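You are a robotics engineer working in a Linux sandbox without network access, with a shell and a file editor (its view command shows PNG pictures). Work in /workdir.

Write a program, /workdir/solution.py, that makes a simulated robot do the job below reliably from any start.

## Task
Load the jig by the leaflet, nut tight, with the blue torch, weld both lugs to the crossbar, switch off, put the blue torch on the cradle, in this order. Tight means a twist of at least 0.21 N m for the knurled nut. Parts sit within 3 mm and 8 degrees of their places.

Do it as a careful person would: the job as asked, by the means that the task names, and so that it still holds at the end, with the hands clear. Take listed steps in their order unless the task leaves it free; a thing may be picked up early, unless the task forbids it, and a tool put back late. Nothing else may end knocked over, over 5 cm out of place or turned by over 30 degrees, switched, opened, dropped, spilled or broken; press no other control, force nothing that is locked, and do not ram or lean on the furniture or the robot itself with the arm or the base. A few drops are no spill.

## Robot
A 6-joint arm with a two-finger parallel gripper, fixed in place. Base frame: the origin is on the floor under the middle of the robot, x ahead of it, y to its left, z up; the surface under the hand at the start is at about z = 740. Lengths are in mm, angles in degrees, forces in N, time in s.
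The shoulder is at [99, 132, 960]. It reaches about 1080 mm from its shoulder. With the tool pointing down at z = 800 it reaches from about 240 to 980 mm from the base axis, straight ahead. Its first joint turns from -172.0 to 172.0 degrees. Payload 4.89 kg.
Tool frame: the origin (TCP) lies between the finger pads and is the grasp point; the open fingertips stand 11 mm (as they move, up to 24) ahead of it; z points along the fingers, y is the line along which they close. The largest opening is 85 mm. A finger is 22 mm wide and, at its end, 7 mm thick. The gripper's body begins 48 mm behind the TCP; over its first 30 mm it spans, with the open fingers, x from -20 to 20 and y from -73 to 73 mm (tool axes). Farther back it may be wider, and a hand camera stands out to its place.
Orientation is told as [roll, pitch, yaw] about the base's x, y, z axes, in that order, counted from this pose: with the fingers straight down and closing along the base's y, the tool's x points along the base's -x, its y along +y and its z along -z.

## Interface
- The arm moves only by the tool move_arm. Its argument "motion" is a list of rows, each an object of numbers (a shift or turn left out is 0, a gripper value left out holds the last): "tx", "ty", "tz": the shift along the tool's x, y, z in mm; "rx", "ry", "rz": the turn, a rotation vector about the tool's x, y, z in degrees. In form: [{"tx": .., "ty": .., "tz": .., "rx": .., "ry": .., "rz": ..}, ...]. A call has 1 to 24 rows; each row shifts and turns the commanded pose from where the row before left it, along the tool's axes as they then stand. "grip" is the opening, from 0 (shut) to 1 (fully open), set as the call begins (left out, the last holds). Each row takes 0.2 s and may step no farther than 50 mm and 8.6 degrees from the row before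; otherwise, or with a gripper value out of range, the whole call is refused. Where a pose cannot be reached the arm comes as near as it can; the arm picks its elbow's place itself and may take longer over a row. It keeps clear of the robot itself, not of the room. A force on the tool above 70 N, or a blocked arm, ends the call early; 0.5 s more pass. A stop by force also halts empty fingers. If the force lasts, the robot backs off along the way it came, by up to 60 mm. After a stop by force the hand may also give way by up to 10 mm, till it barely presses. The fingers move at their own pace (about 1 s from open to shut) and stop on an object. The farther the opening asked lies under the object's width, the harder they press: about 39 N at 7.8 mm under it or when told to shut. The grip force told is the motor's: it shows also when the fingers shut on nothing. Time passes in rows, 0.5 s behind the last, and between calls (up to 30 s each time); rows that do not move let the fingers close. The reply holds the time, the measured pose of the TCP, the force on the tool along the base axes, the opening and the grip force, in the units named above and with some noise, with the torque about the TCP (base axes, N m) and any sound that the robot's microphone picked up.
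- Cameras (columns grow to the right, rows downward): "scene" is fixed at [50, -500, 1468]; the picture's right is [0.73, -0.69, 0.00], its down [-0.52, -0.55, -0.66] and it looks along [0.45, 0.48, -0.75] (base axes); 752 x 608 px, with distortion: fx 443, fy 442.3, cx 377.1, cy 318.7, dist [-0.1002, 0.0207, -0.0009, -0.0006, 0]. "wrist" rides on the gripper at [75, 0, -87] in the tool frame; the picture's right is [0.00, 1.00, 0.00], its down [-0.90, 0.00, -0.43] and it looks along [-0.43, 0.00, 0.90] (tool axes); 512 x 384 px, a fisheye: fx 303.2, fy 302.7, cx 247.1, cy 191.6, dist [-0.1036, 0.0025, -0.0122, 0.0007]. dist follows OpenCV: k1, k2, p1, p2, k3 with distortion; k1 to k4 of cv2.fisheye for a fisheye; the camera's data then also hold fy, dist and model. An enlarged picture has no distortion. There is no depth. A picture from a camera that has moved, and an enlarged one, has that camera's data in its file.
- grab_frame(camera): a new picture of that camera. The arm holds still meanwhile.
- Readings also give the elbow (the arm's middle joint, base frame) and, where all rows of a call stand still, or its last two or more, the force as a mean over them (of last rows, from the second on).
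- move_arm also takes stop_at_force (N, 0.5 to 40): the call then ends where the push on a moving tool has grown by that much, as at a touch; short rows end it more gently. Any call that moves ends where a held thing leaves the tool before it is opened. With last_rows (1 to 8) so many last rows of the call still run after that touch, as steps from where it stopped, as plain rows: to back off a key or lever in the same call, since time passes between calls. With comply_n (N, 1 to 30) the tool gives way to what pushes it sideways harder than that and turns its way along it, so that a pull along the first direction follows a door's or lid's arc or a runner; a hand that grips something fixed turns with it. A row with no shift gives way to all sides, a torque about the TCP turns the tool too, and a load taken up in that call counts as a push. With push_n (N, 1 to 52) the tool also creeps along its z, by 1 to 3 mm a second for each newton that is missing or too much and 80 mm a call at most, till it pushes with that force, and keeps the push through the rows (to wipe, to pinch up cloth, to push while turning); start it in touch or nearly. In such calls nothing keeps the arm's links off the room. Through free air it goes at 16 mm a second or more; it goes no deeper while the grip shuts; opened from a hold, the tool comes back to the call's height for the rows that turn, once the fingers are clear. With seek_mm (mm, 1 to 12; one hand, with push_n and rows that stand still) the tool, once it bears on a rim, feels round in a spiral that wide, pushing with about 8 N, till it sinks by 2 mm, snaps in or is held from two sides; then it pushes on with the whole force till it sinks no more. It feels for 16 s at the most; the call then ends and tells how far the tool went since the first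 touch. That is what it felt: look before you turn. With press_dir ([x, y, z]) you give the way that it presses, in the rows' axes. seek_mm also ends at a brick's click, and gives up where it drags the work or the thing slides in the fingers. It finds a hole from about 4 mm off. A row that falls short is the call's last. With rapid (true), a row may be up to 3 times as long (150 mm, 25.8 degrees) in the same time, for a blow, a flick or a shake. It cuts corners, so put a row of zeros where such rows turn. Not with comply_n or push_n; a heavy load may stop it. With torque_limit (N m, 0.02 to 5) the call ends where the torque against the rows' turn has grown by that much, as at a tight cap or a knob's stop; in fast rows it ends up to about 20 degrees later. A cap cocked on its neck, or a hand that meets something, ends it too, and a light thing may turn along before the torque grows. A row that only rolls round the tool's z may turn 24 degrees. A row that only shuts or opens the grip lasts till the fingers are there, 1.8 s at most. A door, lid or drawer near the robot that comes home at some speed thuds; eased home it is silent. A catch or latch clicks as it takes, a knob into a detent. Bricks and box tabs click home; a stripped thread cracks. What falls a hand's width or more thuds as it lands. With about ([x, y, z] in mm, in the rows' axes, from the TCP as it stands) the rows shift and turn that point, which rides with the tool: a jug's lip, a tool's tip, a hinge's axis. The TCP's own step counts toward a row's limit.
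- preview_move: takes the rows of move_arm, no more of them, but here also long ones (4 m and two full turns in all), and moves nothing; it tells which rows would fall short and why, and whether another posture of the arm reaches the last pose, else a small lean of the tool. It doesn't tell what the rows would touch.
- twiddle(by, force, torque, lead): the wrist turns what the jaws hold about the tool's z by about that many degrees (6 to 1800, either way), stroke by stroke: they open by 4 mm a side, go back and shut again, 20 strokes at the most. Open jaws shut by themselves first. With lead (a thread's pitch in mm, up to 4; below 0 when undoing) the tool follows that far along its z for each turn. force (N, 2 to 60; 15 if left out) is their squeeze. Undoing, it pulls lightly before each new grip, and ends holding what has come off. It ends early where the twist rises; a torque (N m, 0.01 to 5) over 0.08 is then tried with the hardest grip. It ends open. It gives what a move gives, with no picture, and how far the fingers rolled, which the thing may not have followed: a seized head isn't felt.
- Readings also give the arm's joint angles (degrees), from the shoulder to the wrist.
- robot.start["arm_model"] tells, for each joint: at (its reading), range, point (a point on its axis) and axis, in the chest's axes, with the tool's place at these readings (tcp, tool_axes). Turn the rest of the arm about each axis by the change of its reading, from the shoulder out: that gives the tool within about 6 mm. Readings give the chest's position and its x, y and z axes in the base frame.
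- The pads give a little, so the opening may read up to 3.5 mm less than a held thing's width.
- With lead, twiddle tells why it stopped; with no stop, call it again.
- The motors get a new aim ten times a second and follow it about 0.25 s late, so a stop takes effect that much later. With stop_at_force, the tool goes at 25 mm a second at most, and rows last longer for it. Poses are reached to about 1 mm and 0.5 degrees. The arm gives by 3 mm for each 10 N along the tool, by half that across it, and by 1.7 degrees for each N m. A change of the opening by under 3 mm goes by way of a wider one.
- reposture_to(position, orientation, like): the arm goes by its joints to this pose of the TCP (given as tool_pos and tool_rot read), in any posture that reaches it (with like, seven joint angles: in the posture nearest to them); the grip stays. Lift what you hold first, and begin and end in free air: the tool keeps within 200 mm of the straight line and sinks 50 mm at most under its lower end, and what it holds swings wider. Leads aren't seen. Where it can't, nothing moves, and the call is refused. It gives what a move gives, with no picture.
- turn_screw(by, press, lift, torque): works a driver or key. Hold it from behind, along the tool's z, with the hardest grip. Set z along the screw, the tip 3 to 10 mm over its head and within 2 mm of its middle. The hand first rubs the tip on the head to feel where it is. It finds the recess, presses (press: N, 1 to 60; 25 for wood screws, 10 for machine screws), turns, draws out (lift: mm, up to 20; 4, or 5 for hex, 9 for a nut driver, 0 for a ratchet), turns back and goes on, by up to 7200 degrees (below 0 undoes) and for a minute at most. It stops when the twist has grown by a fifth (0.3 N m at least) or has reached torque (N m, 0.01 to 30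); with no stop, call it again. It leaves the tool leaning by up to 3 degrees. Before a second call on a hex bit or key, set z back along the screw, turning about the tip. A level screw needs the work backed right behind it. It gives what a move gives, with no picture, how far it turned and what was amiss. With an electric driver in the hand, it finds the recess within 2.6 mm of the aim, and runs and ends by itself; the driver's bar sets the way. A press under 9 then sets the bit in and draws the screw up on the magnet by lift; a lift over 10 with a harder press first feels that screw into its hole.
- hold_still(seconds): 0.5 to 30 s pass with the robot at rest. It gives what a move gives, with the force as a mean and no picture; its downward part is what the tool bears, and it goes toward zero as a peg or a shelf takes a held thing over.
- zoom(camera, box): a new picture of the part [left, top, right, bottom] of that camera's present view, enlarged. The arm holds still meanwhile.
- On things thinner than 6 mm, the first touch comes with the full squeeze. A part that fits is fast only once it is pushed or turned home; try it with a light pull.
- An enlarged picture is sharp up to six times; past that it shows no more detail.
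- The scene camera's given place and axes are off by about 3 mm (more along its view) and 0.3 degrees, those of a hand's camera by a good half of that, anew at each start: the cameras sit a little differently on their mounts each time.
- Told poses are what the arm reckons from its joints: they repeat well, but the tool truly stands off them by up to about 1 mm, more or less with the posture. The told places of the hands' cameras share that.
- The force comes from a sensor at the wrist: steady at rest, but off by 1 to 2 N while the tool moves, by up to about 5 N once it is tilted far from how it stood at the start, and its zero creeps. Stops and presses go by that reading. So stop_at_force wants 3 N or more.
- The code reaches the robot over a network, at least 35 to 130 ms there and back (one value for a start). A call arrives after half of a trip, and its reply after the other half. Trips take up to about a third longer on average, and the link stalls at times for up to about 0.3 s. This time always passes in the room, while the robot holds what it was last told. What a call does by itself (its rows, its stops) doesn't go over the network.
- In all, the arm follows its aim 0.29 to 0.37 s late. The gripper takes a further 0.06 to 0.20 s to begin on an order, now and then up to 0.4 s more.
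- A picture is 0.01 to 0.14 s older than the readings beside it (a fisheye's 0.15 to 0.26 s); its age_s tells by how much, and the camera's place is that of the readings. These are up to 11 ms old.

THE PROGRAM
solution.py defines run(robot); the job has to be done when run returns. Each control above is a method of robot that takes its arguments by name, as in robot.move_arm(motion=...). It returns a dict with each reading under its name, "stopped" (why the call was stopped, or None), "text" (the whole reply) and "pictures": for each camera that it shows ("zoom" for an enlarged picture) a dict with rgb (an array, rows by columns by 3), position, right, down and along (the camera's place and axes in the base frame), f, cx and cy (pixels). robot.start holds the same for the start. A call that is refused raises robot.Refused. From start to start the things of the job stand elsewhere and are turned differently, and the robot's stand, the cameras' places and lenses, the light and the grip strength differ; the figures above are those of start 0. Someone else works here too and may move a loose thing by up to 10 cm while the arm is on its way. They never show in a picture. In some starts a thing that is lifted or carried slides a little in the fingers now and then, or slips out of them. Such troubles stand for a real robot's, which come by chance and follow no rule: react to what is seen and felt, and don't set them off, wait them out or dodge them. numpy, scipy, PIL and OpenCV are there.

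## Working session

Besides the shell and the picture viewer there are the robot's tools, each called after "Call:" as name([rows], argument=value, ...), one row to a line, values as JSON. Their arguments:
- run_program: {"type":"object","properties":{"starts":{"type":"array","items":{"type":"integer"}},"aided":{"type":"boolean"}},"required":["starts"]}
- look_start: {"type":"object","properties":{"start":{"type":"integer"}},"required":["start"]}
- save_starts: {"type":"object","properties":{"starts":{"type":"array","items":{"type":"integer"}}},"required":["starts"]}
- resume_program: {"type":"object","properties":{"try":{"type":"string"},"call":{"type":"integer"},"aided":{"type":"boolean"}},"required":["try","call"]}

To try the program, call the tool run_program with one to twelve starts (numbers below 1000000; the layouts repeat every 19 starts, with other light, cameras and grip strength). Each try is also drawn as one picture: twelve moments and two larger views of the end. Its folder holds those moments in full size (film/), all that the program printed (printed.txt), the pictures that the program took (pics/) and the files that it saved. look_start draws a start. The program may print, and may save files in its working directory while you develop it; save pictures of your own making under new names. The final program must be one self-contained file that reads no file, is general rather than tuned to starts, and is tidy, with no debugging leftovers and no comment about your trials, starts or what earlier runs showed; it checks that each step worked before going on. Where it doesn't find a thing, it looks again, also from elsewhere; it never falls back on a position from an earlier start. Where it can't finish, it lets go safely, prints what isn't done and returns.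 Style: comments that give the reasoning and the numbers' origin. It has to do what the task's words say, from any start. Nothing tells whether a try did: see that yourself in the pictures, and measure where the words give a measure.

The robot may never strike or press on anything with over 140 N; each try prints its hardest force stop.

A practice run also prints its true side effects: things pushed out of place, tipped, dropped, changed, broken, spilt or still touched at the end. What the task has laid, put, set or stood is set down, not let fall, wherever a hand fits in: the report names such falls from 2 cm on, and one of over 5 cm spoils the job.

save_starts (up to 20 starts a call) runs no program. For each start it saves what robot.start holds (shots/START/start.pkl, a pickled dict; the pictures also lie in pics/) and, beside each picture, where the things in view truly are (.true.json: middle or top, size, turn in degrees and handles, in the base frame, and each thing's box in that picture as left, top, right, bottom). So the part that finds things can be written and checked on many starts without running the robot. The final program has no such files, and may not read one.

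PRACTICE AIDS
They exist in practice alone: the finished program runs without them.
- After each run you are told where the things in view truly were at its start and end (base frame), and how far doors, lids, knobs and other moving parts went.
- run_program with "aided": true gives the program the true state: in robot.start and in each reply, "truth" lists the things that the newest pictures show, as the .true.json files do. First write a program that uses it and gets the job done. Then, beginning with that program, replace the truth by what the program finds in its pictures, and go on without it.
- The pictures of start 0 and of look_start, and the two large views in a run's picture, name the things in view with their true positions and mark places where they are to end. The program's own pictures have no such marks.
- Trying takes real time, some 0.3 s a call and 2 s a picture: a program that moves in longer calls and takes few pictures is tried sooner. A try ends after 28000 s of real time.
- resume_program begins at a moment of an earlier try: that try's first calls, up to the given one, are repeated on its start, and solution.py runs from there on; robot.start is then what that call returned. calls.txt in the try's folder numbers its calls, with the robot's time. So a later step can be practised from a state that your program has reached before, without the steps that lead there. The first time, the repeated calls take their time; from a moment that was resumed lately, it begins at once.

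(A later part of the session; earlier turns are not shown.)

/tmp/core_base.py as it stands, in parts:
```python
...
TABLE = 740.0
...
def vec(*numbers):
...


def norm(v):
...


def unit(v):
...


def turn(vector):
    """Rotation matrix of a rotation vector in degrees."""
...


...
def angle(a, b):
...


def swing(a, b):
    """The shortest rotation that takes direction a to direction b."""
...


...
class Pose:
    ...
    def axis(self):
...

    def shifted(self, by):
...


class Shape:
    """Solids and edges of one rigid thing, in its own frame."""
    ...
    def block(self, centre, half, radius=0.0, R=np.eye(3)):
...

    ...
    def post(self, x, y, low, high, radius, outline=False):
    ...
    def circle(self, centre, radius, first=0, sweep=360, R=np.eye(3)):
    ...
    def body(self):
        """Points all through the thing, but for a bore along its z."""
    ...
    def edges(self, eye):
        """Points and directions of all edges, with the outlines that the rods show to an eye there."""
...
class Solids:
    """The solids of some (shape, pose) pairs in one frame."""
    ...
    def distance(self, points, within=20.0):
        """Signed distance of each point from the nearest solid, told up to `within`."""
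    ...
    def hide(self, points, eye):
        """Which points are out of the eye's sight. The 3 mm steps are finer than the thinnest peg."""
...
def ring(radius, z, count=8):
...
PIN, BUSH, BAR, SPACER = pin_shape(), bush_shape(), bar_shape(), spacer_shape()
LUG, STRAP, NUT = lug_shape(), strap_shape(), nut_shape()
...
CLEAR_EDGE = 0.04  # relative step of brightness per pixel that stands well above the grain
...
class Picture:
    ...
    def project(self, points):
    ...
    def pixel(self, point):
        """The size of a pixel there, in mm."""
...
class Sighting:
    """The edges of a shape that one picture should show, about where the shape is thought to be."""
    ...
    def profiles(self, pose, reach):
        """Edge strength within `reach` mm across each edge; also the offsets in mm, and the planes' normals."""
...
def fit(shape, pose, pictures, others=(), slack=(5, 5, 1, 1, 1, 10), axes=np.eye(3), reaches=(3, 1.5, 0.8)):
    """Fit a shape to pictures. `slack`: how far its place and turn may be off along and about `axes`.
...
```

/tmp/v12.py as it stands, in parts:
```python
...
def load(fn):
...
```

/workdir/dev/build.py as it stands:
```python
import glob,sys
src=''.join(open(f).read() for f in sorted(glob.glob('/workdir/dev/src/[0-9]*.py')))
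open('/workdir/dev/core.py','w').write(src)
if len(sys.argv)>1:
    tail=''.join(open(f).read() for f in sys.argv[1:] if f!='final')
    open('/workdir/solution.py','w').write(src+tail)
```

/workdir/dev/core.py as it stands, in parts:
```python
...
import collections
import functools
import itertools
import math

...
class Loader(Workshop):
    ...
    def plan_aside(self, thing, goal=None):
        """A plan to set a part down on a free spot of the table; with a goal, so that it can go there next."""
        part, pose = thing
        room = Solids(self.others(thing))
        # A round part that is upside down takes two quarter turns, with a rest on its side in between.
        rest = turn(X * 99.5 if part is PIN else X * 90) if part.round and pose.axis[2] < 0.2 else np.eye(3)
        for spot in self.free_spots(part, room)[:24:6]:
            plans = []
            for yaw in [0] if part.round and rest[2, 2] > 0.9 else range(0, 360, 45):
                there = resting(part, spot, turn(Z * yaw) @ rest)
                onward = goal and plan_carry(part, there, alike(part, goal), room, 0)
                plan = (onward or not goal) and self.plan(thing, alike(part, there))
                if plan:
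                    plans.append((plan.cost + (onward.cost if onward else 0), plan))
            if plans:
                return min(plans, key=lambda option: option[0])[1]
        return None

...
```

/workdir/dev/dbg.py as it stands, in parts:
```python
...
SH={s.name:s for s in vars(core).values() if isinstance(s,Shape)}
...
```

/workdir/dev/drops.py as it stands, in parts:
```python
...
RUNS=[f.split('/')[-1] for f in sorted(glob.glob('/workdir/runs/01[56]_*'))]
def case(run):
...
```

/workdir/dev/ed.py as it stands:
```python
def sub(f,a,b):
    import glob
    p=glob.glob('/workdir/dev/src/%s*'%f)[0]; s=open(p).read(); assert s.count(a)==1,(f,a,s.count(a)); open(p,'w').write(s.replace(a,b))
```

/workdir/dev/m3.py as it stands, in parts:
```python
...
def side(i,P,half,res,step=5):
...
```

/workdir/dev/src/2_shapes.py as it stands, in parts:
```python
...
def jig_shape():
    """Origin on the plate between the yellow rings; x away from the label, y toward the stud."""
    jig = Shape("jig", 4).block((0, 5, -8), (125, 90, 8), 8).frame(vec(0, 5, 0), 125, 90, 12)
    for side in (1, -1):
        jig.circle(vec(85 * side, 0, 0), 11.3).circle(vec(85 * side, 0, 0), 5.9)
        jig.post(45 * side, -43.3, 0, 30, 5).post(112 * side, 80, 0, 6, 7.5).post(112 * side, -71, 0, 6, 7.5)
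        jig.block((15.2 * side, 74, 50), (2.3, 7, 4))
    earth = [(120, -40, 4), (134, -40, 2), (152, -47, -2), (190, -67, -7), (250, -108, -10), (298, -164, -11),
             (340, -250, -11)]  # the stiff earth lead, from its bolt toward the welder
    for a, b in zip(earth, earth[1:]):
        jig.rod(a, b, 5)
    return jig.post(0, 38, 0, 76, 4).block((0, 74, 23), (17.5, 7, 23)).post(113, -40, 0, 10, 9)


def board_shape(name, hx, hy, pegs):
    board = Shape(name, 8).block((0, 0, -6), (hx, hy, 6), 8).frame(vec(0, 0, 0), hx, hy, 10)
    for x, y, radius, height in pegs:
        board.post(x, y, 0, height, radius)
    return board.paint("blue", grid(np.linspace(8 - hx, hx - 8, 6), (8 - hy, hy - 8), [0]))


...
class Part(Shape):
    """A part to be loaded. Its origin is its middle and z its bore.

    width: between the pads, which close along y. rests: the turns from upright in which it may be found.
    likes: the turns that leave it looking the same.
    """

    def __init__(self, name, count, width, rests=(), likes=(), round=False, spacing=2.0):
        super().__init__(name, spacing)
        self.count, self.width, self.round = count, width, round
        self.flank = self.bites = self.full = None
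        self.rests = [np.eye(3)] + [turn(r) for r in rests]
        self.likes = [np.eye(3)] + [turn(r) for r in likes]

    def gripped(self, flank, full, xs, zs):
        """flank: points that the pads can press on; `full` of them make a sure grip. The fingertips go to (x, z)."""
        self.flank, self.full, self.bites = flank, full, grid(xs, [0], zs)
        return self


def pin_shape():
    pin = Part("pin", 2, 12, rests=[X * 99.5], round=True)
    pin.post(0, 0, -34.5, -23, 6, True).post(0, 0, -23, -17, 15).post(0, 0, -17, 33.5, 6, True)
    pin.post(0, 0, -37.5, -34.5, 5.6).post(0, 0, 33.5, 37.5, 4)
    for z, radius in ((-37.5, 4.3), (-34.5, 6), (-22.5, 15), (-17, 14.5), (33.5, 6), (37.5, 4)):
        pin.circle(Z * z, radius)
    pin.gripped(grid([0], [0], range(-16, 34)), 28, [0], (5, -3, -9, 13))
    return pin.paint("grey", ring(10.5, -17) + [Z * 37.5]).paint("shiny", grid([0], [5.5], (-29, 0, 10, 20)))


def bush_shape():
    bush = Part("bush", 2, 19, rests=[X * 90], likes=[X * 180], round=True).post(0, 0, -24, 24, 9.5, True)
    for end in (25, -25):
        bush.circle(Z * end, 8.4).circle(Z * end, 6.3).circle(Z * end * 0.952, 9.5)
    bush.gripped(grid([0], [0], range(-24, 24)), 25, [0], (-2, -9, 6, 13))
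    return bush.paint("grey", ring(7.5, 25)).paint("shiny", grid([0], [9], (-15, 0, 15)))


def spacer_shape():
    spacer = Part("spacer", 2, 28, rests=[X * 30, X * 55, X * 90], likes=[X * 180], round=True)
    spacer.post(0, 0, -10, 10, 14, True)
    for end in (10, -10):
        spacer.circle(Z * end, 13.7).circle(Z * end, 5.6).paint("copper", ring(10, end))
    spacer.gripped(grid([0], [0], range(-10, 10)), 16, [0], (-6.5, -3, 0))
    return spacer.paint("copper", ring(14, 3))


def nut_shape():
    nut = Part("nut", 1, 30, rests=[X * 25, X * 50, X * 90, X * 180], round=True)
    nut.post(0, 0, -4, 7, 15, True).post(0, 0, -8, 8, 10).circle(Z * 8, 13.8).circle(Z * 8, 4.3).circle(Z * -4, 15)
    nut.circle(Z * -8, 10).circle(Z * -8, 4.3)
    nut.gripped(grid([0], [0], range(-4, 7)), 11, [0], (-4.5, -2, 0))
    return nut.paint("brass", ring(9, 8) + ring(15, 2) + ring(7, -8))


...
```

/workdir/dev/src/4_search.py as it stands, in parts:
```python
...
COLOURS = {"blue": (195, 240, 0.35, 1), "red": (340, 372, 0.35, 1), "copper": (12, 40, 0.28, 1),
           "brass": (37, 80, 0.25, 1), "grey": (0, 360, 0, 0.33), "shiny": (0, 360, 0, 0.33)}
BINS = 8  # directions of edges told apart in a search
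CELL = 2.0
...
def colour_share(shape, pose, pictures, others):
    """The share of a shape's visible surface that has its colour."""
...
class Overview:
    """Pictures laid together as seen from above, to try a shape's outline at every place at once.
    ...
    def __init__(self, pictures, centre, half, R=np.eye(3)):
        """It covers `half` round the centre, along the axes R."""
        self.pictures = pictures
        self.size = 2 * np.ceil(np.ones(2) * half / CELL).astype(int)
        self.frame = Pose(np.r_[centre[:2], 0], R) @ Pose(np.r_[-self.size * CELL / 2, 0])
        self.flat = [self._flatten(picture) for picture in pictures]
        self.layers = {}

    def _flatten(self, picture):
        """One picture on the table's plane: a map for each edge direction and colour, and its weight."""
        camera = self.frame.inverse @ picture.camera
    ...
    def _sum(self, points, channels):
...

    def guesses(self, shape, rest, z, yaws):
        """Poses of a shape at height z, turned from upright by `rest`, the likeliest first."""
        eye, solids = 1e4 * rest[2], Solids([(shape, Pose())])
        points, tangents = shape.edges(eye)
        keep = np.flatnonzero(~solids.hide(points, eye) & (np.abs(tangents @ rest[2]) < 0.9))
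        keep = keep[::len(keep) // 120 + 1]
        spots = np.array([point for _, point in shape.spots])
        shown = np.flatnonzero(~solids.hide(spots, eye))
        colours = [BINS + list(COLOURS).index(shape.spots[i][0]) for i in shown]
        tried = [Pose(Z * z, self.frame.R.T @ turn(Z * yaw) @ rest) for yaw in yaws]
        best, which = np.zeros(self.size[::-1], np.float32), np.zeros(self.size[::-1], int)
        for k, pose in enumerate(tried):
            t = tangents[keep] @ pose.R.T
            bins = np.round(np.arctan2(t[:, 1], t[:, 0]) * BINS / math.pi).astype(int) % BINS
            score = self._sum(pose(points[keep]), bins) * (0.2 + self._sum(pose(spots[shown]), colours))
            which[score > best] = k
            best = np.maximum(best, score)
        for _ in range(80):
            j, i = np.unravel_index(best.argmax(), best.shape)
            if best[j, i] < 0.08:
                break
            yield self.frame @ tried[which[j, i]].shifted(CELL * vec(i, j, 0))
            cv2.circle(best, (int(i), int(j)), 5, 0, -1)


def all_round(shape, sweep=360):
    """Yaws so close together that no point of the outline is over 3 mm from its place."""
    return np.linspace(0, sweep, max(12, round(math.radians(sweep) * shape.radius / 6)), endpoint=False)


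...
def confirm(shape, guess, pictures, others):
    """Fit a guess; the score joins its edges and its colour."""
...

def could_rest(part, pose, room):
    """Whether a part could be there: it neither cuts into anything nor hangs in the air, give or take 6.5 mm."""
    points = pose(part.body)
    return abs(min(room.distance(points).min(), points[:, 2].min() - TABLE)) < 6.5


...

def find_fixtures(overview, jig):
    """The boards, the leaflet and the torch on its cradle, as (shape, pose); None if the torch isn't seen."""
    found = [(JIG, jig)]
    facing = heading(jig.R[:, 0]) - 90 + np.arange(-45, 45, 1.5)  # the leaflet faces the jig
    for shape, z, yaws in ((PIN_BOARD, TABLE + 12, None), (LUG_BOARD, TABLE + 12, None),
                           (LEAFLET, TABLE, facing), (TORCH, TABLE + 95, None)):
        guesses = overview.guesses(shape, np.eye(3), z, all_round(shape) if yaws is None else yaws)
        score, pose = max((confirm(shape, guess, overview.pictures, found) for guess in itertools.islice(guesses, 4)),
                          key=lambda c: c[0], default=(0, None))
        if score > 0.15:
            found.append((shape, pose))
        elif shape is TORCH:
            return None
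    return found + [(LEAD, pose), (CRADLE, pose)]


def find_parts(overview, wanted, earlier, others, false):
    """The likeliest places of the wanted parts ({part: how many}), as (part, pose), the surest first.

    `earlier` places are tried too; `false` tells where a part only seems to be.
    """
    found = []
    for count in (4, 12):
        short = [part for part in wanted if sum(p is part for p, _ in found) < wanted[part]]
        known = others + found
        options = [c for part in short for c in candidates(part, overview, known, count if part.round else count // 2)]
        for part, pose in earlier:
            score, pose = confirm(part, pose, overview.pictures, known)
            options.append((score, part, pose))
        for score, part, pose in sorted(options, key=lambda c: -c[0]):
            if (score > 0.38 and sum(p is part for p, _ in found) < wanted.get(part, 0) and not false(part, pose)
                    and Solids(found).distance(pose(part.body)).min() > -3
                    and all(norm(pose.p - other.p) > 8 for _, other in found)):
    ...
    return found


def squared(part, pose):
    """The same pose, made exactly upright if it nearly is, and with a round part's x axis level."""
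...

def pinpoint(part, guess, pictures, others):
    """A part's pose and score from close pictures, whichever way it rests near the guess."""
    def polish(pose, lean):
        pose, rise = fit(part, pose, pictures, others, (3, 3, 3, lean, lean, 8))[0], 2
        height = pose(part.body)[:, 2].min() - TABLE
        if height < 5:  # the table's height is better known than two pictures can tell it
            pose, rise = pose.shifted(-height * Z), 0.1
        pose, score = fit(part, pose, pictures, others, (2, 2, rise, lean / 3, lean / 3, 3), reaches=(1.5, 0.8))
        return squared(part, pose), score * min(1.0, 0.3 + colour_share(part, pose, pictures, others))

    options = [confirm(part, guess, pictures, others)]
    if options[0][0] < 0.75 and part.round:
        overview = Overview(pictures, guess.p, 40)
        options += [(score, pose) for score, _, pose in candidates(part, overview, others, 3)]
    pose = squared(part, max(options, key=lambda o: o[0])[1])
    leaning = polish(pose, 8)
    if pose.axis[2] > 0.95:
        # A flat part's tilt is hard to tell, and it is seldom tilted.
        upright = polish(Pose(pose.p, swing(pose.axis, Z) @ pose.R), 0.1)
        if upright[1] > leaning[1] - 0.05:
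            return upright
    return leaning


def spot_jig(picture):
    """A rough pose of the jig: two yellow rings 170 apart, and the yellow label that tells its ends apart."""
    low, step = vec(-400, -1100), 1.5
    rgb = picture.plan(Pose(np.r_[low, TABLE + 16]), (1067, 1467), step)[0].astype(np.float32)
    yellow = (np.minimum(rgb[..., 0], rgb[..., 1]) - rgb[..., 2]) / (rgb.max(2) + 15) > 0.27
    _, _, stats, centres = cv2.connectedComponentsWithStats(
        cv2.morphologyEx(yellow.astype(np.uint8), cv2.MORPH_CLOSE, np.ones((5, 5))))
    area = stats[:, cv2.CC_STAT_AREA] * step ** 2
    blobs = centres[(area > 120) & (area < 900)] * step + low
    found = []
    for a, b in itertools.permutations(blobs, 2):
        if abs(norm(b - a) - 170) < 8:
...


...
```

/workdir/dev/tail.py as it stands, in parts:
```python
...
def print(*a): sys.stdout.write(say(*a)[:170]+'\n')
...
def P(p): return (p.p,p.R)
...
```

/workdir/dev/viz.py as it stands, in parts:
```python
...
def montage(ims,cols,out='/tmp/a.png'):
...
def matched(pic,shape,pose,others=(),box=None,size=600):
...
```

View /tmp/a.png

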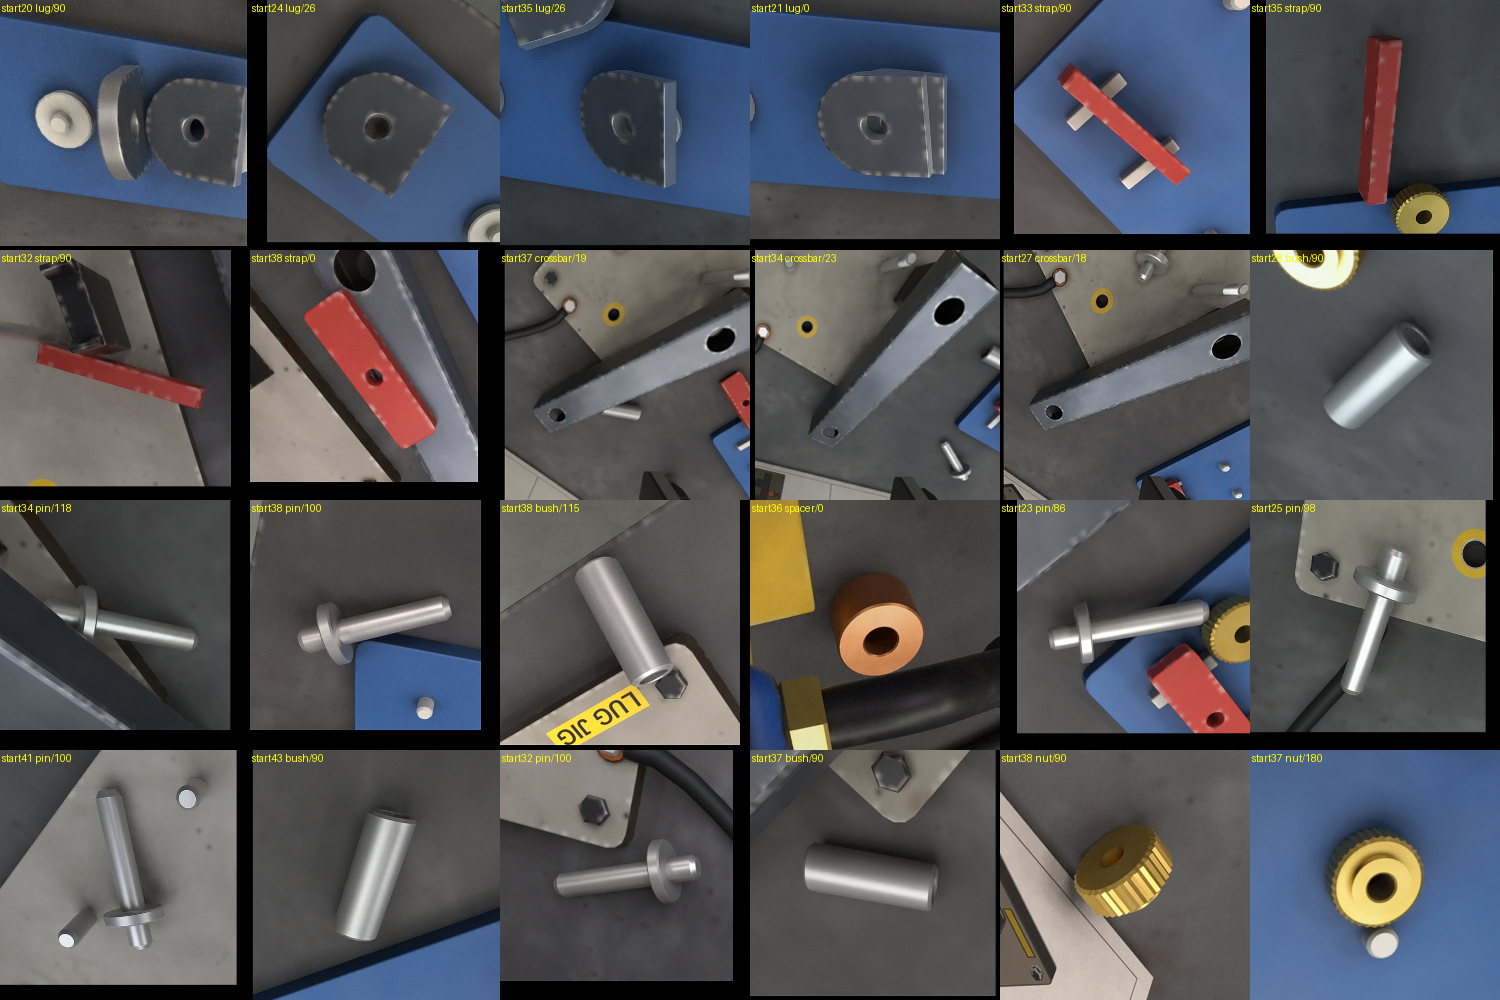

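```bash
cd /workdir; export OMP_NUM_THREADS=1; cp -r dev/src dev/src_v017; cat > /tmp/e2.py <<'EOF'
import sys,re; sys.path.insert(0,'dev')
from ed import sub
sub('1','import functools\n','import functools\nimport heapq\n')
sub('2','''    jig = Shape("jig", 4).block((0, 5, -8), (125, 90, 8), 8)''','''    jig = Shape("jig", 4).block((0, 5, -20), (125, 90, 20), 8)''')
sub('2','''.block((0, 0, -6), (hx, hy, 6), 8)''','''.block((0, 0, -20), (hx, hy, 20), 8)''')
sub('4','''        """Poses of a shape at height z, turned from upright by `rest`, the likeliest first."""''',
'''        """Scores and poses of a shape at height z, turned from upright by `rest`, the likeliest first."""''')
sub('4','''            yield self.frame @ tried[which[j, i]].shifted(CELL * vec(i, j, 0))''','''            yield best[j, i], self.frame @ tried[which[j, i]].shifted(CELL * vec(i, j, 0))''')
s=open('dev/src/4_search.py').read()
a=s.index('def could_rest'); b=s.index('def find_fixtures')
s=s[:a]+'''def could_rest(part, pose, room, tolerance=6.5):
    """Whether a part could be there: it neither cuts into anything nor hangs in the air."""
    points = pose(part.body)
    above = points[:, 2].min() - TABLE
    if part is PIN and pose.axis[2] > 0.99:
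        points = points[part.body[:, 2] > -23.5]  # its foot may stand in a hole
    return abs(min(room.distance(points).min(), above)) < tolerance


def candidates(part, overview, others, count, rests, floors):
    """Scored poses of a part, `count` for each way that it may rest, at the likeliest of some heights."""
    room = Solids(others)
    for rest in rests:
        upright, low = rest[2, 2] > 0.99, (part.body @ rest[2]).min()
        yaws = [0] if part.round and abs(rest[2, 2]) > 0.99 else all_round(part, 180 if part in (BAR, STRAP) else 360)
        guesses = heapq.merge(*(overview.guesses(part, rest, TABLE + floor - low, yaws) for floor in floors),
                              key=lambda guess: -guess[0])
        for guess in itertools.islice((pose for _, pose in guesses if could_rest(part, pose, room)), count):
            score, pose = confirm(part, guess, overview.pictures, others)
            if could_rest(part, pose, room):
                yield score * (1 if upright else 0.9), part, pose


'''+s[b:]
s=s.replace('''        score, pose = max((confirm(shape, guess, overview.pictures, found) for guess in itertools.islice(guesses, 4)),
                          key=lambda c: c[0], default=(0, None))
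''','''        tries = [confirm(shape, guess, overview.pictures, found) for _, guess in itertools.islice(guesses, 4)]
        score, pose = max(tries, key=lambda t: t[0], default=(0, None))
''')
s=s.replace('''candidates(part, overview, known, count if part.round else count // 2)]''','''candidates(part, overview, known, count if part.round else count // 2, part.rests, (0, 15))]''').replace('for count in (4, 12):','for count in (8, 24):')
a=s.index('def pinpoint'); b=s.index('def spot_jig')
s=s[:a]+'''def pinpoint(part, guess, pictures, others):
    """A part's pose and score from close pictures, whichever way it rests near the guess."""
    room = Solids(others)

    def polish(pose, lean):
        pose, rise = fit(part, pose, pictures, others, (3, 3, 3, lean, lean, 8))[0], 2
        height = pose(part.body)[:, 2].min() - TABLE
        if height < 4:  # the table's height is better known than two pictures can tell it
            pose, rise = pose.shifted(-height * Z), 0.1
        pose, score = fit(part, pose, pictures, others, (2, 2, rise, lean / 3, lean / 3, 3), reaches=(1.5, 0.8))
        score *= min(1.0, 0.3 + colour_share(part, pose, pictures, others))
        return squared(part, pose), score if could_rest(part, pose, room, 4) else 0.7 * score

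    def settle(pose):
        pose = squared(part, pose)
        leaning = polish(pose, 8)
        if pose.axis[2] > 0.95:
            # A flat part's tilt is hard to tell, and it is seldom tilted.
            upright = polish(Pose(pose.p, swing(pose.axis, Z) @ pose.R), 0.1)
            if upright[1] > leaning[1] - 0.05:
                return upright
        return leaning

    best = settle(confirm(part, guess, pictures, others)[1])
    if best[1] > 0.75 and part is not NUT:  # a nut looks much the same upside down
        return best
    # A part that has fallen may lie on top of anything, lean on it, or stand on its edge.
    turns = ([X * tilt for tilt in range(0, 181, 15)] if part.round else
             [0 * X, X * 90, Y * -90] + ring(13, 0, 6) + ring(26, 0, 8))
    overview = Overview(pictures, guess.p, max(40, 0.7 * part.radius))
    options = sorted(candidates(part, overview, others, 3, map(turn, turns), range(0, 65, 8)), key=lambda c: -c[0])
    return max([best] + [settle(pose) for _, _, pose in options[:6]], key=lambda option: option[1])


'''+s[b:]
open('dev/src/4_search.py','w').write(s)
EOF
python3 /tmp/e2.py; python3 dev/build.py; cat > dev/ev_close.py <<'EOF'
import sys; sys.path.insert(0,'/workdir/dev')
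from drops import *
import time
cv2.setNumThreads(1)
k,n=int(sys.argv[1]),int(sys.argv[2]); only=sys.argv[3:]
res=[]
for run in RUNS[k::n]:
    D,jig,fixed,T,S,C=case(run); R=np.random.default_rng(1)
    for e in C:
        t=e['truth']; P=SH[e['shape']]; c=vec(*t['centre']); off=R.uniform(-10,10,2); yaw=R.uniform(0,360)
        if only and P.name not in only: continue
        t0=time.time(); q,s=pinpoint(P,Pose(np.r_[c[:2]+off,TABLE+15],turn(Z*yaw)),e['load'](),fixed)
        tilt=angle(q.axis,Z); tt=t['tilt']
        if P in (BUSH,SPACER,LUG,STRAP,BAR): tt=min(tt,180-tt)
        ok=norm(q.p-c)<3.5 and abs(tilt-tt)<7
        res.append((run,e['n'],P.name,q.p,q.R,s,ok))
        print('ok ' if ok else 'BAD',P.name,'%.2f'%s,run,e['n'],(q.p-c).round(1),'tilt %d/%d'%(tilt,tt),'z%d'%(c[2]-740),'%.0fs'%(time.time()-t0),flush=True)
pickle.dump(res,open('/tmp/close%d.pkl'%k,'wb'))
EOF
(timeout 570 python3 dev/ev_close.py 0 2 > /tmp/c0.txt 2>&1 &  timeout 570 python3 dev/ev_close.py 1 2 > /tmp/c1.txt 2>&1; wait); cat /tmp/c0.txt /tmp/c1.txt | grep -v ^ok; cat /tmp/c0.txt /tmp/c1.txt | grep ^ok | sort -k2,2 -k3,3n | awk '{a[$2]=a[$2]" "$3; t[$2]=$NF} END{for(k in a) print k,t[k],a[k]}'
```

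```text
BAD lug 0.86 015_start21 320 [-6.4 -3.2  8.3] tilt 0/0 z23 9s
BAD spacer 0.66 015_start36 267 [-27.   17.3  53.1] tilt 9/0 z10 6s
BAD pin 0.55 016_start27 175 [ 1.5  2.6 -3.5] tilt 100/100 z28 8s
BAD nut 0.33 016_start30 201 [ 16.   -2.3 -31.5] tilt 119/0 z48 4s
BAD pin 0.38 016_start40 171 [  9.   -1.2 -11.3] tilt 3/0 z49 6s
BAD bush 0.43 016_start40 183 [ -1.8 -13.7  12.4] tilt 51/90 z10 5s
BAD bush 0.60 016_start43 180 [1.4 1.2 1. ] tilt 81/90 z10 4s
BAD nut 0.70 016_start43 192 [ 0.4  0.6 -0.1] tilt 0/180 z8 3s
BAD lug 0.83 015_start20 273 [  4.8  28.1 -10.7] tilt 18/90 z35 9s
BAD nut 0.64 015_start20 285 [3.1 2.6 0.2] tilt 86/90 z15 5s
BAD strap 0.44 015_start35 303 [-3.1  3.2  5.3] tilt 20/90 z12 8s
BAD nut 0.82 015_start37 272 [ 1.5 -0.8 -3.4] tilt 0/180 z20 5s
BAD pin 0.29 016_start25 174 [  6.9 -10.1   2.6] tilt 44/98 z28 10s
BAD strap 0.50 016_start28 194 [  1.6   6.8 -32.2] tilt 88/0 z45 6s
BAD nut 0.72 016_start28 198 [-0.   0.7 -0. ] tilt 0/180 z8 4s
BAD strap 0.85 016_start32 186 [ 0.5 -3.2  1.4] tilt 89/90 z28 7s
BAD strap 0.41 016_start38 174 [ 32.8  -5.6 -25. ] tilt 86/0 z45 7s
BAD nut 0.43 016_start38 178 [-2.2 -4.3  0.9] tilt 32/90 z15 4s
BAD bush 0.15 016_start41 182 [-13.3 -21.9   8.3] tilt 0/89 z21 4s
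crossbar 14s  0.64 0.68 0.70 0.75 0.77 0.77 0.81 0.83 0.84 0.87 0.89 0.89 0.92 0.94
spacer 0s  0.87 0.88 0.88 0.92 0.94 0.94 0.94 0.95 0.95 0.96 0.97 0.97 0.98
nut 4s  0.53 0.70 0.70 0.74 0.75 0.77 0.87 0.88 0.88 0.90 0.91 0.91 0.91 0.92 0.93 0.94 0.94 0.95
lug 10s  0.80 0.81 0.84 0.84 0.85 0.85 0.86 0.88 0.89 0.89 0.89 0.90 0.91 0.91 0.91 0.92 0.92 0.95
bush 5s  0.63 0.70 0.72 0.75 0.76 0.77 0.77 0.78 0.78 0.80 0.80 0.80 0.80 0.81 0.83 0.83 0.86 0.88 0.89 0.90 0.91 0.91
strap 7s  0.88 0.91 0.94 0.94 0.94 0.95 0.95 0.95 0.96 0.96 0.96 0.97 0.97 0.97 0.97 0.98 0.98 0.98 0.99 0.99
pin 8s  0.39 0.55 0.56 0.62 0.64 0.67 0.68 0.69 0.71 0.71 0.72 0.75 0.75 0.78 0.80 0.88 0.90
```

```bash
cd /workdir; export OMP_NUM_THREADS=1; cat > dev/ev_show.py <<'EOF'
import sys; sys.path.insert(0,'/workdir/dev')
from drops import *
res=[r for k in (0,1) for r in pickle.load(open('/tmp/close%d.pkl'%k,'rb'))]
ims=[]
for run,n,name,p,R,s,ok in res:
    if (len(sys.argv)>1 and '%s:%d'%(run[-2:],n) not in sys.argv[1:]) or (len(sys.argv)==1 and ok): continue
    D,jig,fixed,T,S,C=case(run); e=[e for e in C if e['n']==n][0]; P=SH[name]
    for pic in e['load']():
        c=pic.project(e['truth']['centre'])[0]; h=(P.radius+14)/pic.pixel(vec(*e['truth']['centre']))
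        im=matched(pic,P,Pose(p,R),fixed,box=(c[0]-h,c[1]-h,c[0]+h,c[1]+h),size=250); ImageDraw.Draw(im).text((2,2),'%s:%d %.2f'%(run[-2:],n,s),fill='yellow'); ims.append(im)
montage(ims,6)
EOF
python3 dev/ev_show.py 27:175 40:171 40:183 43:180 43:192 20:285 35:303 37:272 25:174 32:186 38:178 41:182
```

```text
(no output)
```

View /tmp/a.png

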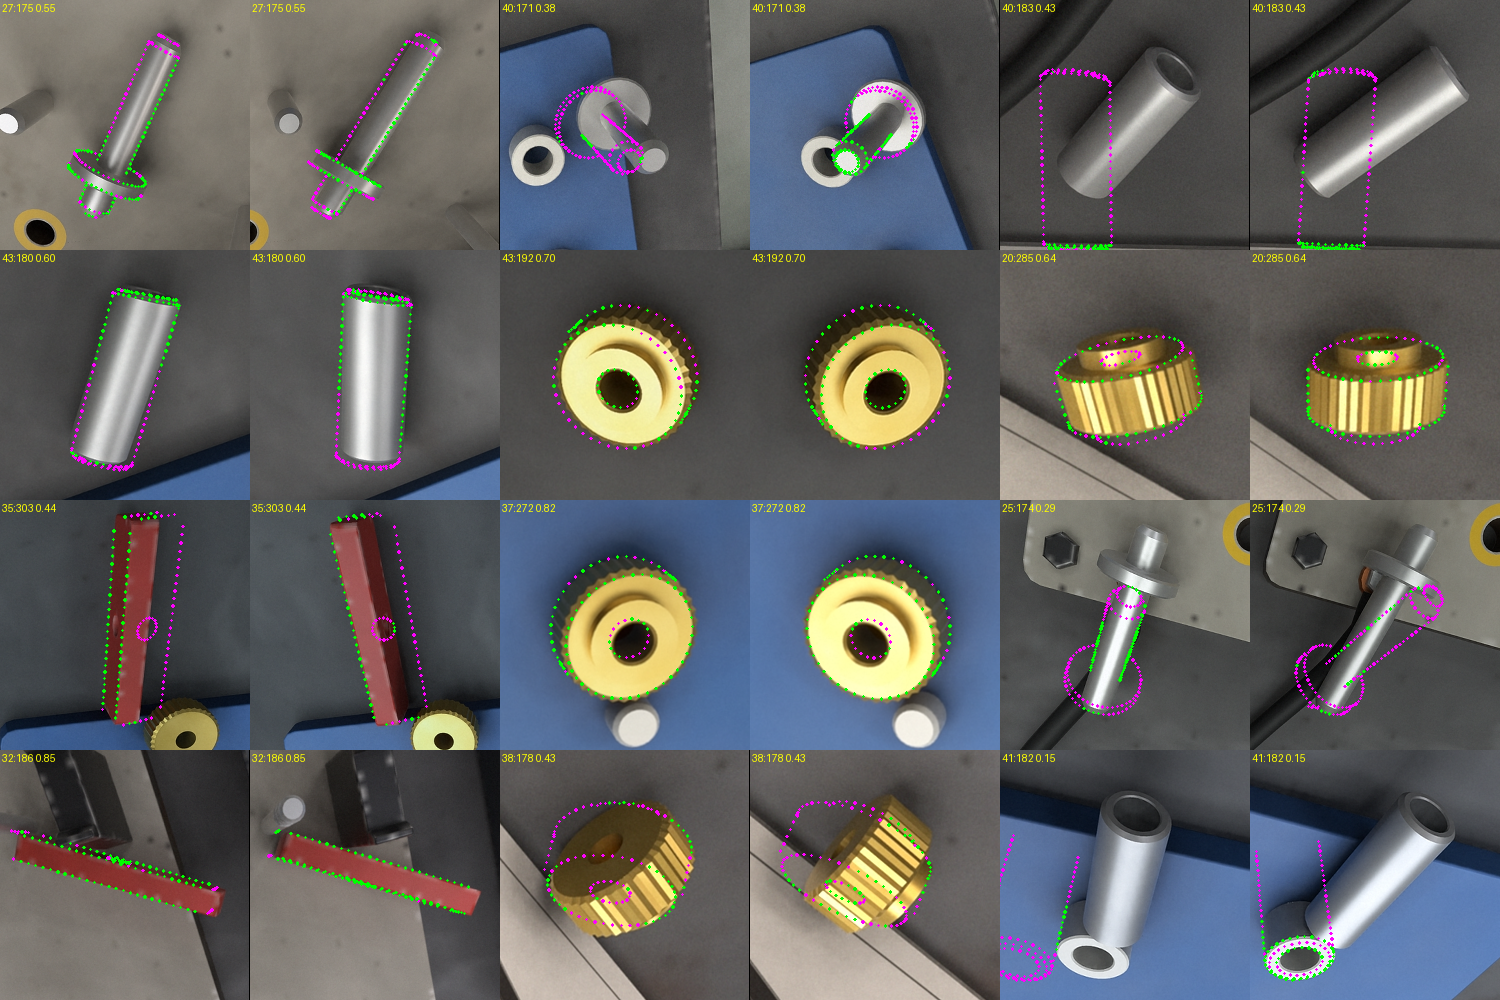

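```bash
cd /workdir; export OMP_NUM_THREADS=1; cat > /tmp/t36.py <<'EOF'
import sys; sys.path.insert(0,'/workdir/dev')
from drops import *
ims=[]
for run,n in (('016_start43',192),('016_start28',198),('015_start37',272)):
    D,jig,fixed,T,S,C=case(run); e=[e for e in C if e['n']==n][0]; pics=e['load'](); c=vec(*e['truth']['centre'])
    sh=Shape('n',1).post(0,0,-4,7,15).post(0,0,-8,8,8.5).circle(Z*-8,4.2).circle(Z*-8,8.6).circle(Z*-4,14.2)
    pose,s=fit(sh,Pose(c,turn(X*180)),pics,(),(2,2,.3,.1,.1,.1)); print(run,(pose.p-c).round(1),s)
    for z,rs in ((-8,np.arange(3.2,11,.3)),(-4,np.arange(12.5,16,.3)),(7,np.arange(13,17,.3))):
        out=[]
        for r in rs:
            q=Shape('c',1).post(0,0,-4,7,min(r,14)).circle(Z*z,r)
            out.append(np.mean([np.minimum(Sighting(p,q,pose,()).profiles(pose,.01)[0][:,2]/CLEAR_EDGE,2).mean() for p in pics]))
        print(z,*['%.1f:%.1f'%x for x in zip(rs,out)])
    for pic in pics:
        cc=pic.project(c)[0]; h=20/pic.pixel(c); ims.append(matched(pic,sh,pose,(),box=(cc[0]-h,cc[1]-h,cc[0]+h,cc[1]+h),size=330))
montage(ims[:4],4)
EOF
python3 /tmp/t36.py
```

```text
016_start43 [ 0.2  1.  -0.3] 0.7524653627380866
-8 3.2:0.4 3.5:0.7 3.8:1.1 4.1:1.5 4.4:1.8 4.7:1.9 5.0:1.5 5.3:1.1 5.6:0.9 5.9:0.6 6.2:0.3 6.5:0.0 6.8:0.0 7.1:0.0 7.4:0.0 7.7:0.0 8.0:0.1 8.3:0.5 8.6:0.7 8.9:0.7 9.2:0.6 9.5:0.3 9.8:0.3 10.1:0.4 10.4:0.5 10.7:0.5
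-4 12.5:0.5 12.8:0.9 13.1:1.1 13.4:1.1 13.7:1.2 14.0:1.3 14.3:1.3 14.6:1.2 14.9:0.9 15.2:0.6 15.5:0.3 15.8:0.2
7 13.0:0.3 13.3:0.2 13.6:0.3 13.9:0.2 14.2:0.5 14.5:0.6 14.8:0.7 15.1:0.7 15.4:0.6 15.7:0.5 16.0:0.4 16.3:0.3 16.6:0.3 16.9:0.3
016_start28 [-0.1  0.8 -0.1] 0.7551420098743892
-8 3.2:0.6 3.5:1.0 3.8:1.3 4.1:1.8 4.4:2.0 4.7:1.9 5.0:1.5 5.3:1.1 5.6:0.9 5.9:0.6 6.2:0.3 6.5:0.1 6.8:0.0 7.1:0.0 7.4:0.0 7.7:0.0 8.0:0.2 8.3:0.5 8.6:0.7 8.9:0.7 9.2:0.5 9.5:0.2 9.8:0.3 10.1:0.4 10.4:0.5 10.7:0.5
-4 12.5:0.6 12.8:0.8 13.1:1.1 13.4:1.2 13.7:1.2 14.0:1.4 14.3:1.4 14.6:1.4 14.9:1.1 15.2:0.7 15.5:0.4 15.8:0.2
7 13.0:0.3 13.3:0.3 13.6:0.2 13.9:0.3 14.2:0.6 14.5:0.8 14.8:0.9 15.1:0.8 15.4:0.5 15.7:0.4 16.0:0.3 16.3:0.3 16.6:0.3 16.9:0.3
015_start37 [ 1.  -0.5 -0.1] 0.7795095502847655
-8 3.2:0.5 3.5:0.9 3.8:1.2 4.1:1.6 4.4:1.9 4.7:1.9 5.0:1.4 5.3:1.1 5.6:0.8 5.9:0.6 6.2:0.3 6.5:0.1 6.8:0.0 7.1:0.0 7.4:0.0 7.7:0.0 8.0:0.2 8.3:0.5 8.6:0.7 8.9:0.8 9.2:0.7 9.5:0.3 9.8:0.2 10.1:0.4 10.4:0.5 10.7:0.5
-4 12.5:0.4 12.8:0.8 13.1:1.0 13.4:1.0 13.7:1.1 14.0:1.3 14.3:1.4 14.6:1.4 14.9:1.2 15.2:0.8 15.5:0.5 15.8:0.2
7 13.0:0.3 13.3:0.2 13.6:0.3 13.9:0.4 14.2:0.5 14.5:0.5 14.8:0.5 15.1:0.7 15.4:0.7 15.7:0.6 16.0:0.6 16.3:0.5 16.6:0.4 16.9:0.4
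```

View /tmp/a.png

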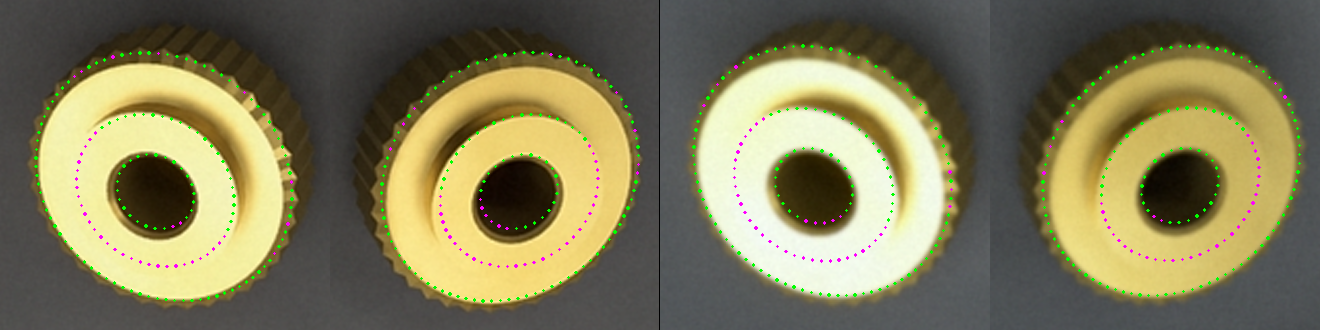

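```bash
cd /workdir; export OMP_NUM_THREADS=1; cat > /tmp/t37.py <<'EOF'
import sys; sys.path.insert(0,'/workdir/dev')
from drops import *
data=[]
for run,n in (('016_start43',192),('016_start28',198),('015_start37',272)):
    D,jig,fixed,T,S,C=case(run); e=[e for e in C if e['n']==n][0]; data.append((e['load'](),vec(*e['truth']['centre'])))
for zf in (-3,-4,-5):
  for zb,rb in ((-8,4.5),(-7.5,4.2),(-8,4.2)):
    out=[]
    for rf in (13.5,13.8,14.2):
        sh=Shape('n',2).post(0,0,zf,7,15).post(0,0,-8,8,8.7).circle(Z*zb,rb).circle(Z*-8,8.7).circle(Z*zf,rf)
        R=[fit(sh,Pose(c,turn(X*180)),pics,(),(2,2,.1,.1,.1,.1)) for pics,c in data]
        out.append('%.1f: %.2f e%.1f'%(rf,np.mean([r[1] for r in R]),np.mean([norm(r[0].p-d[1]) for r,d in zip(R,data)])))
    print(zf,zb,rb,*out,sep='  ')
EOF
python3 /tmp/t37.py
```

```text
-3  -8  4.5  13.5: 0.76 e1.5  13.8: 0.76 e1.5  14.2: 0.80 e1.1
-3  -7.5  4.2  13.5: 0.75 e1.5  13.8: 0.74 e1.5  14.2: 0.78 e1.1
-3  -8  4.2  13.5: 0.74 e1.4  13.8: 0.74 e1.4  14.2: 0.79 e1.1
-4  -8  4.5  13.5: 0.82 e1.3  13.8: 0.82 e1.3  14.2: 0.78 e1.0
-4  -7.5  4.2  13.5: 0.81 e1.3  13.8: 0.81 e1.3  14.2: 0.76 e1.0
-4  -8  4.2  13.5: 0.81 e1.3  13.8: 0.81 e1.3  14.2: 0.77 e1.0
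-5  -8  4.5  13.5: 0.83 e1.1  13.8: 0.83 e1.1  14.2: 0.74 e1.0
-5  -7.5  4.2  13.5: 0.81 e1.1  13.8: 0.81 e1.1  14.2: 0.72 e1.0
-5  -8  4.2  13.5: 0.81 e1.1  13.8: 0.81 e1.1  14.2: 0.73 e0.9
```

```bash
cd /workdir; export OMP_NUM_THREADS=1; cat > /tmp/e3.py <<'EOF'
import sys,re; sys.path.insert(0,'dev')
from ed import sub
sub('2','''    nut.post(0, 0, -4, 7, 15, True).post(0, 0, -8, 8, 10).circle(Z * 8, 13.8).circle(Z * 8, 4.3).circle(Z * -4, 15)
    nut.circle(Z * -8, 10).circle(Z * -8, 4.3)
''','''    nut.post(0, 0, -4, 7, 15, True).post(0, 0, -8, 8, 8.7)
    for z, radius in ((8, 13.8), (8, 4.3), (-4, 15), (-4.5, 13.7), (-8, 8.7), (-8, 4.5)):
        nut.circle(Z * z, radius)
''')
sub('2','''    width: between the pads, which close along y. rests: the turns from upright in which it may be found.
    likes: the turns that leave it looking the same.
    """

    def __init__(self, name, count, width, rests=(), likes=(), round=False, spacing=2.0):
        super().__init__(name, spacing)
        self.count, self.width, self.round = count, width, round
        self.flank = self.bites = self.full = None
        self.rests = [np.eye(3)] + [turn(r) for r in rests]
''','''    width: between the pads, which close along y. likes: the turns that leave it looking the same.
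    tilts, for a round part: those in which a survey looks for it; at the first of them it lies on its side.
    """

    def __init__(self, name, count, width, tilts=(), likes=(), spacing=2.0):
        super().__init__(name, spacing)
        self.count, self.width, self.round = count, width, bool(tilts)
        self.flank = self.bites = self.full = None
        self.rests = [turn(X * tilt) for tilt in (0, *tilts)]
''')
sub('2','rests=[X * 99.5], round=True','tilts=[99.5]')
sub('2','rests=[X * 90], likes=[X * 180], round=True','tilts=[90], likes=[X * 180]')
sub('2','rests=[X * 30, X * 55, X * 90], likes=[X * 180], round=True','tilts=[90, 55, 30], likes=[X * 180]')
sub('2','rests=[X * 25, X * 50, X * 90, X * 180], round=True','tilts=[90, 50, 25, 180]')
sub('7','''turn(X * 99.5 if part is PIN else X * 90) if part.round and pose.axis[2] < 0.2 else np.eye(3)''','''part.rests[1 if part.round and pose.axis[2] < 0.2 else 0]''')
s=open('dev/src/4_search.py').read()
a=s.index('    def guesses(self'); b=s.index('def all_round')
s=s[:a]+'''    def scores(self, shape, pose):
        """How well a shape shows at every cell, in the turn and at the height of a pose in the overview's frame."""
        sight = unit(self.eye - pose.p - np.r_[self.size * CELL / 2, 0])
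        points, tangents, spots, colours = outline(shape, tuple(np.round(sight @ pose.R, 1)))
        t = tangents @ pose.R.T
        t -= t[:, 2:] * sight / sight[2]
        bins = np.round(np.arctan2(t[:, 1], t[:, 0]) * BINS / math.pi).astype(int) % BINS
        return self._sum(pose(points), bins) * (0.2 + self._sum(pose(spots), colours))


@functools.lru_cache(4096)
def outline(shape, sight):
    """What shows of a shape from afar: up to 120 edge points, their directions, its spots, their colours' maps."""
    eye, solids = 1e4 * vec(*sight), Solids([(shape, Pose())])
    points, tangents = shape.edges(eye)
    keep = np.flatnonzero(~solids.hide(points, eye) & (np.abs(tangents @ unit(eye)) < 0.9))
    keep = keep[::len(keep) // 120 + 1]
    spots = np.array([point for _, point in shape.spots])
    shown = np.flatnonzero(~solids.hide(spots, eye))
    return points[keep], tangents[keep], spots[shown], [BINS + list(COLOURS).index(shape.spots[i][0]) for i in shown]


def guesses(overviews, shape, rest, z, yaws):
    """Scores and poses of a shape at height z, turned from upright by `rest`, the likeliest first."""
    frame = overviews[0].frame
    tried = [Pose(Z * z, frame.R.T @ turn(Z * yaw) @ rest) for yaw in yaws]
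    best, which = np.zeros(overviews[0].size[::-1], np.float32), np.zeros(overviews[0].size[::-1], int)
    for k, pose in enumerate(tried):
        score = sum(overview.scores(shape, pose) for overview in overviews) / len(overviews)
        which[score > best] = k
        best = np.maximum(best, score)
    for _ in range(80):
        j, i = np.unravel_index(best.argmax(), best.shape)
        if best[j, i] < 0.08:
            break
        yield best[j, i], frame @ tried[which[j, i]].shifted(CELL * vec(i, j, 0))
        cv2.circle(best, (int(i), int(j)), 5, 0, -1)


'''+s[b:]
s=s.replace('''        self.layers = {}
''','''        self.layers = {}
        # One picture shows things as from its own place; many together show them as from far above.
        self.eye = self.flat[0][0] if len(pictures) == 1 else 1e6 * Z
''')
s=s.replace('''def candidates(part, overview, others, count, rests, floors):''','''def candidates(part, overviews, others, count, rests, floors):''')
s=s.replace('''    room = Solids(others)
    for rest in rests:''','''    room, pictures = Solids(others), [picture for overview in overviews for picture in overview.pictures]
    for rest in rests:''')
s=s.replace('''        guesses = heapq.merge(*(overview.guesses(part, rest, TABLE + floor - low, yaws) for floor in floors),
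                              key=lambda guess: -guess[0])
        for guess in itertools.islice((pose for _, pose in guesses if could_rest(part, pose, room)), count):
            score, pose = confirm(part, guess, overview.pictures, others)''','''        ranked = heapq.merge(*(guesses(overviews, part, rest, TABLE + floor - low, yaws) for floor in floors),
                             key=lambda guess: -guess[0])
        for guess in itertools.islice((pose for _, pose in ranked if could_rest(part, pose, room)), count):
            score, pose = confirm(part, guess, pictures, others)''')
s=s.replace('''        guesses = overview.guesses(shape, np.eye(3), z, all_round(shape) if yaws is None else yaws)
        tries = [confirm(shape, guess, overview.pictures, found) for _, guess in itertools.islice(guesses, 4)]''','''        ranked = guesses([overview], shape, np.eye(3), z, all_round(shape) if yaws is None else yaws)
        tries = [confirm(shape, guess, overview.pictures, found) for _, guess in itertools.islice(ranked, 4)]''')
s=s.replace('candidates(part, overview, known,','candidates(part, [overview], known,')
s=s.replace('''        pose = squared(part, pose)
        leaning = polish(pose, 8)
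        if pose.axis[2] > 0.95:
            # A flat part's tilt is hard to tell, and it is seldom tilted.
            upright = polish(Pose(pose.p, swing(pose.axis, Z) @ pose.R), 0.1)
            if upright[1] > leaning[1] - 0.05:
                return upright
        return leaning
''','''        """A small tilt is hard to tell, and parts mostly rest on a face or lie on their side."""
        pose = squared(part, pose)
        ups = [Z, -Z, part.rests[1][2]] if part.round else [X, -X, Y, -Y, Z]
        up = max(np.array(ups) @ pose.R.T, key=lambda up: up[2])
        leaning = polish(pose, 8)
        level = polish(Pose(pose.p, swing(up, Z) @ pose.R), 0.1) if up[2] > 0.95 else leaning
        return level if level[1] > leaning[1] - 0.05 else leaning
''')
s=s.replace('''    overview = Overview(pictures, guess.p, max(40, 0.7 * part.radius))
    options = sorted(candidates(part, overview, others''','''    overviews = [Overview([picture], guess.p, part.radius + 30) for picture in pictures]
    options = sorted(candidates(part, overviews, others''')
open('dev/src/4_search.py','w').write(s)
EOF
python3 /tmp/e3.py; python3 dev/build.py; cat > dev/ev_close.sh <<'EOF'
cd /workdir; export OMP_NUM_THREADS=1
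(python3 dev/ev_close.py 0 2 "$@" > /tmp/c0.txt 2>&1 &  python3 dev/ev_close.py 1 2 "$@" > /tmp/c1.txt 2>&1; wait); cat /tmp/c0.txt /tmp/c1.txt | grep -v ^ok | sort; cat /tmp/c0.txt /tmp/c1.txt | grep ^ok | sort -k2,2 -k3,3n | awk '{a[$2]=a[$2]" "$3; t[$2]=$NF} END{for(k in a) print k,t[k],a[k]}'
EOF
bash dev/ev_close.sh pin bush nut strap
```

```text
BAD bush 0.25 016_start41 182 [ 20.  -30.7  32.1] tilt 0/89 z21 8s
BAD nut 0.44 016_start30 201 [ 14.8  -1.2 -32.7] tilt 84/0 z48 7s
BAD nut 0.84 015_start37 272 [ 1.5 -0.9 -3.5] tilt 0/180 z20 6s
BAD strap 0.54 016_start28 194 [ 11.8  -0.1 -33. ] tilt 89/0 z45 14s
BAD strap 0.55 016_start38 174 [  9.3  -4.9 -27.6] tilt 86/0 z45 12s
nut 7s  0.51 0.52 0.70 0.72 0.73 0.74 0.75 0.75 0.75 0.79 0.86 0.87 0.87 0.88 0.90 0.90 0.91 0.92 0.93 0.94 0.95 0.95
bush 10s  0.63 0.71 0.76 0.76 0.76 0.78 0.78 0.78 0.78 0.79 0.79 0.79 0.80 0.81 0.81 0.81 0.83 0.83 0.86 0.88 0.89 0.90 0.91 0.91
strap 14s  0.71 0.87 0.88 0.91 0.94 0.94 0.94 0.95 0.95 0.95 0.96 0.96 0.96 0.97 0.97 0.97 0.98 0.98 0.98 0.98 0.99 0.99
pin 14s  0.39 0.48 0.56 0.57 0.60 0.62 0.62 0.65 0.67 0.68 0.69 0.71 0.71 0.71 0.74 0.75 0.78 0.80 0.87 0.89
```

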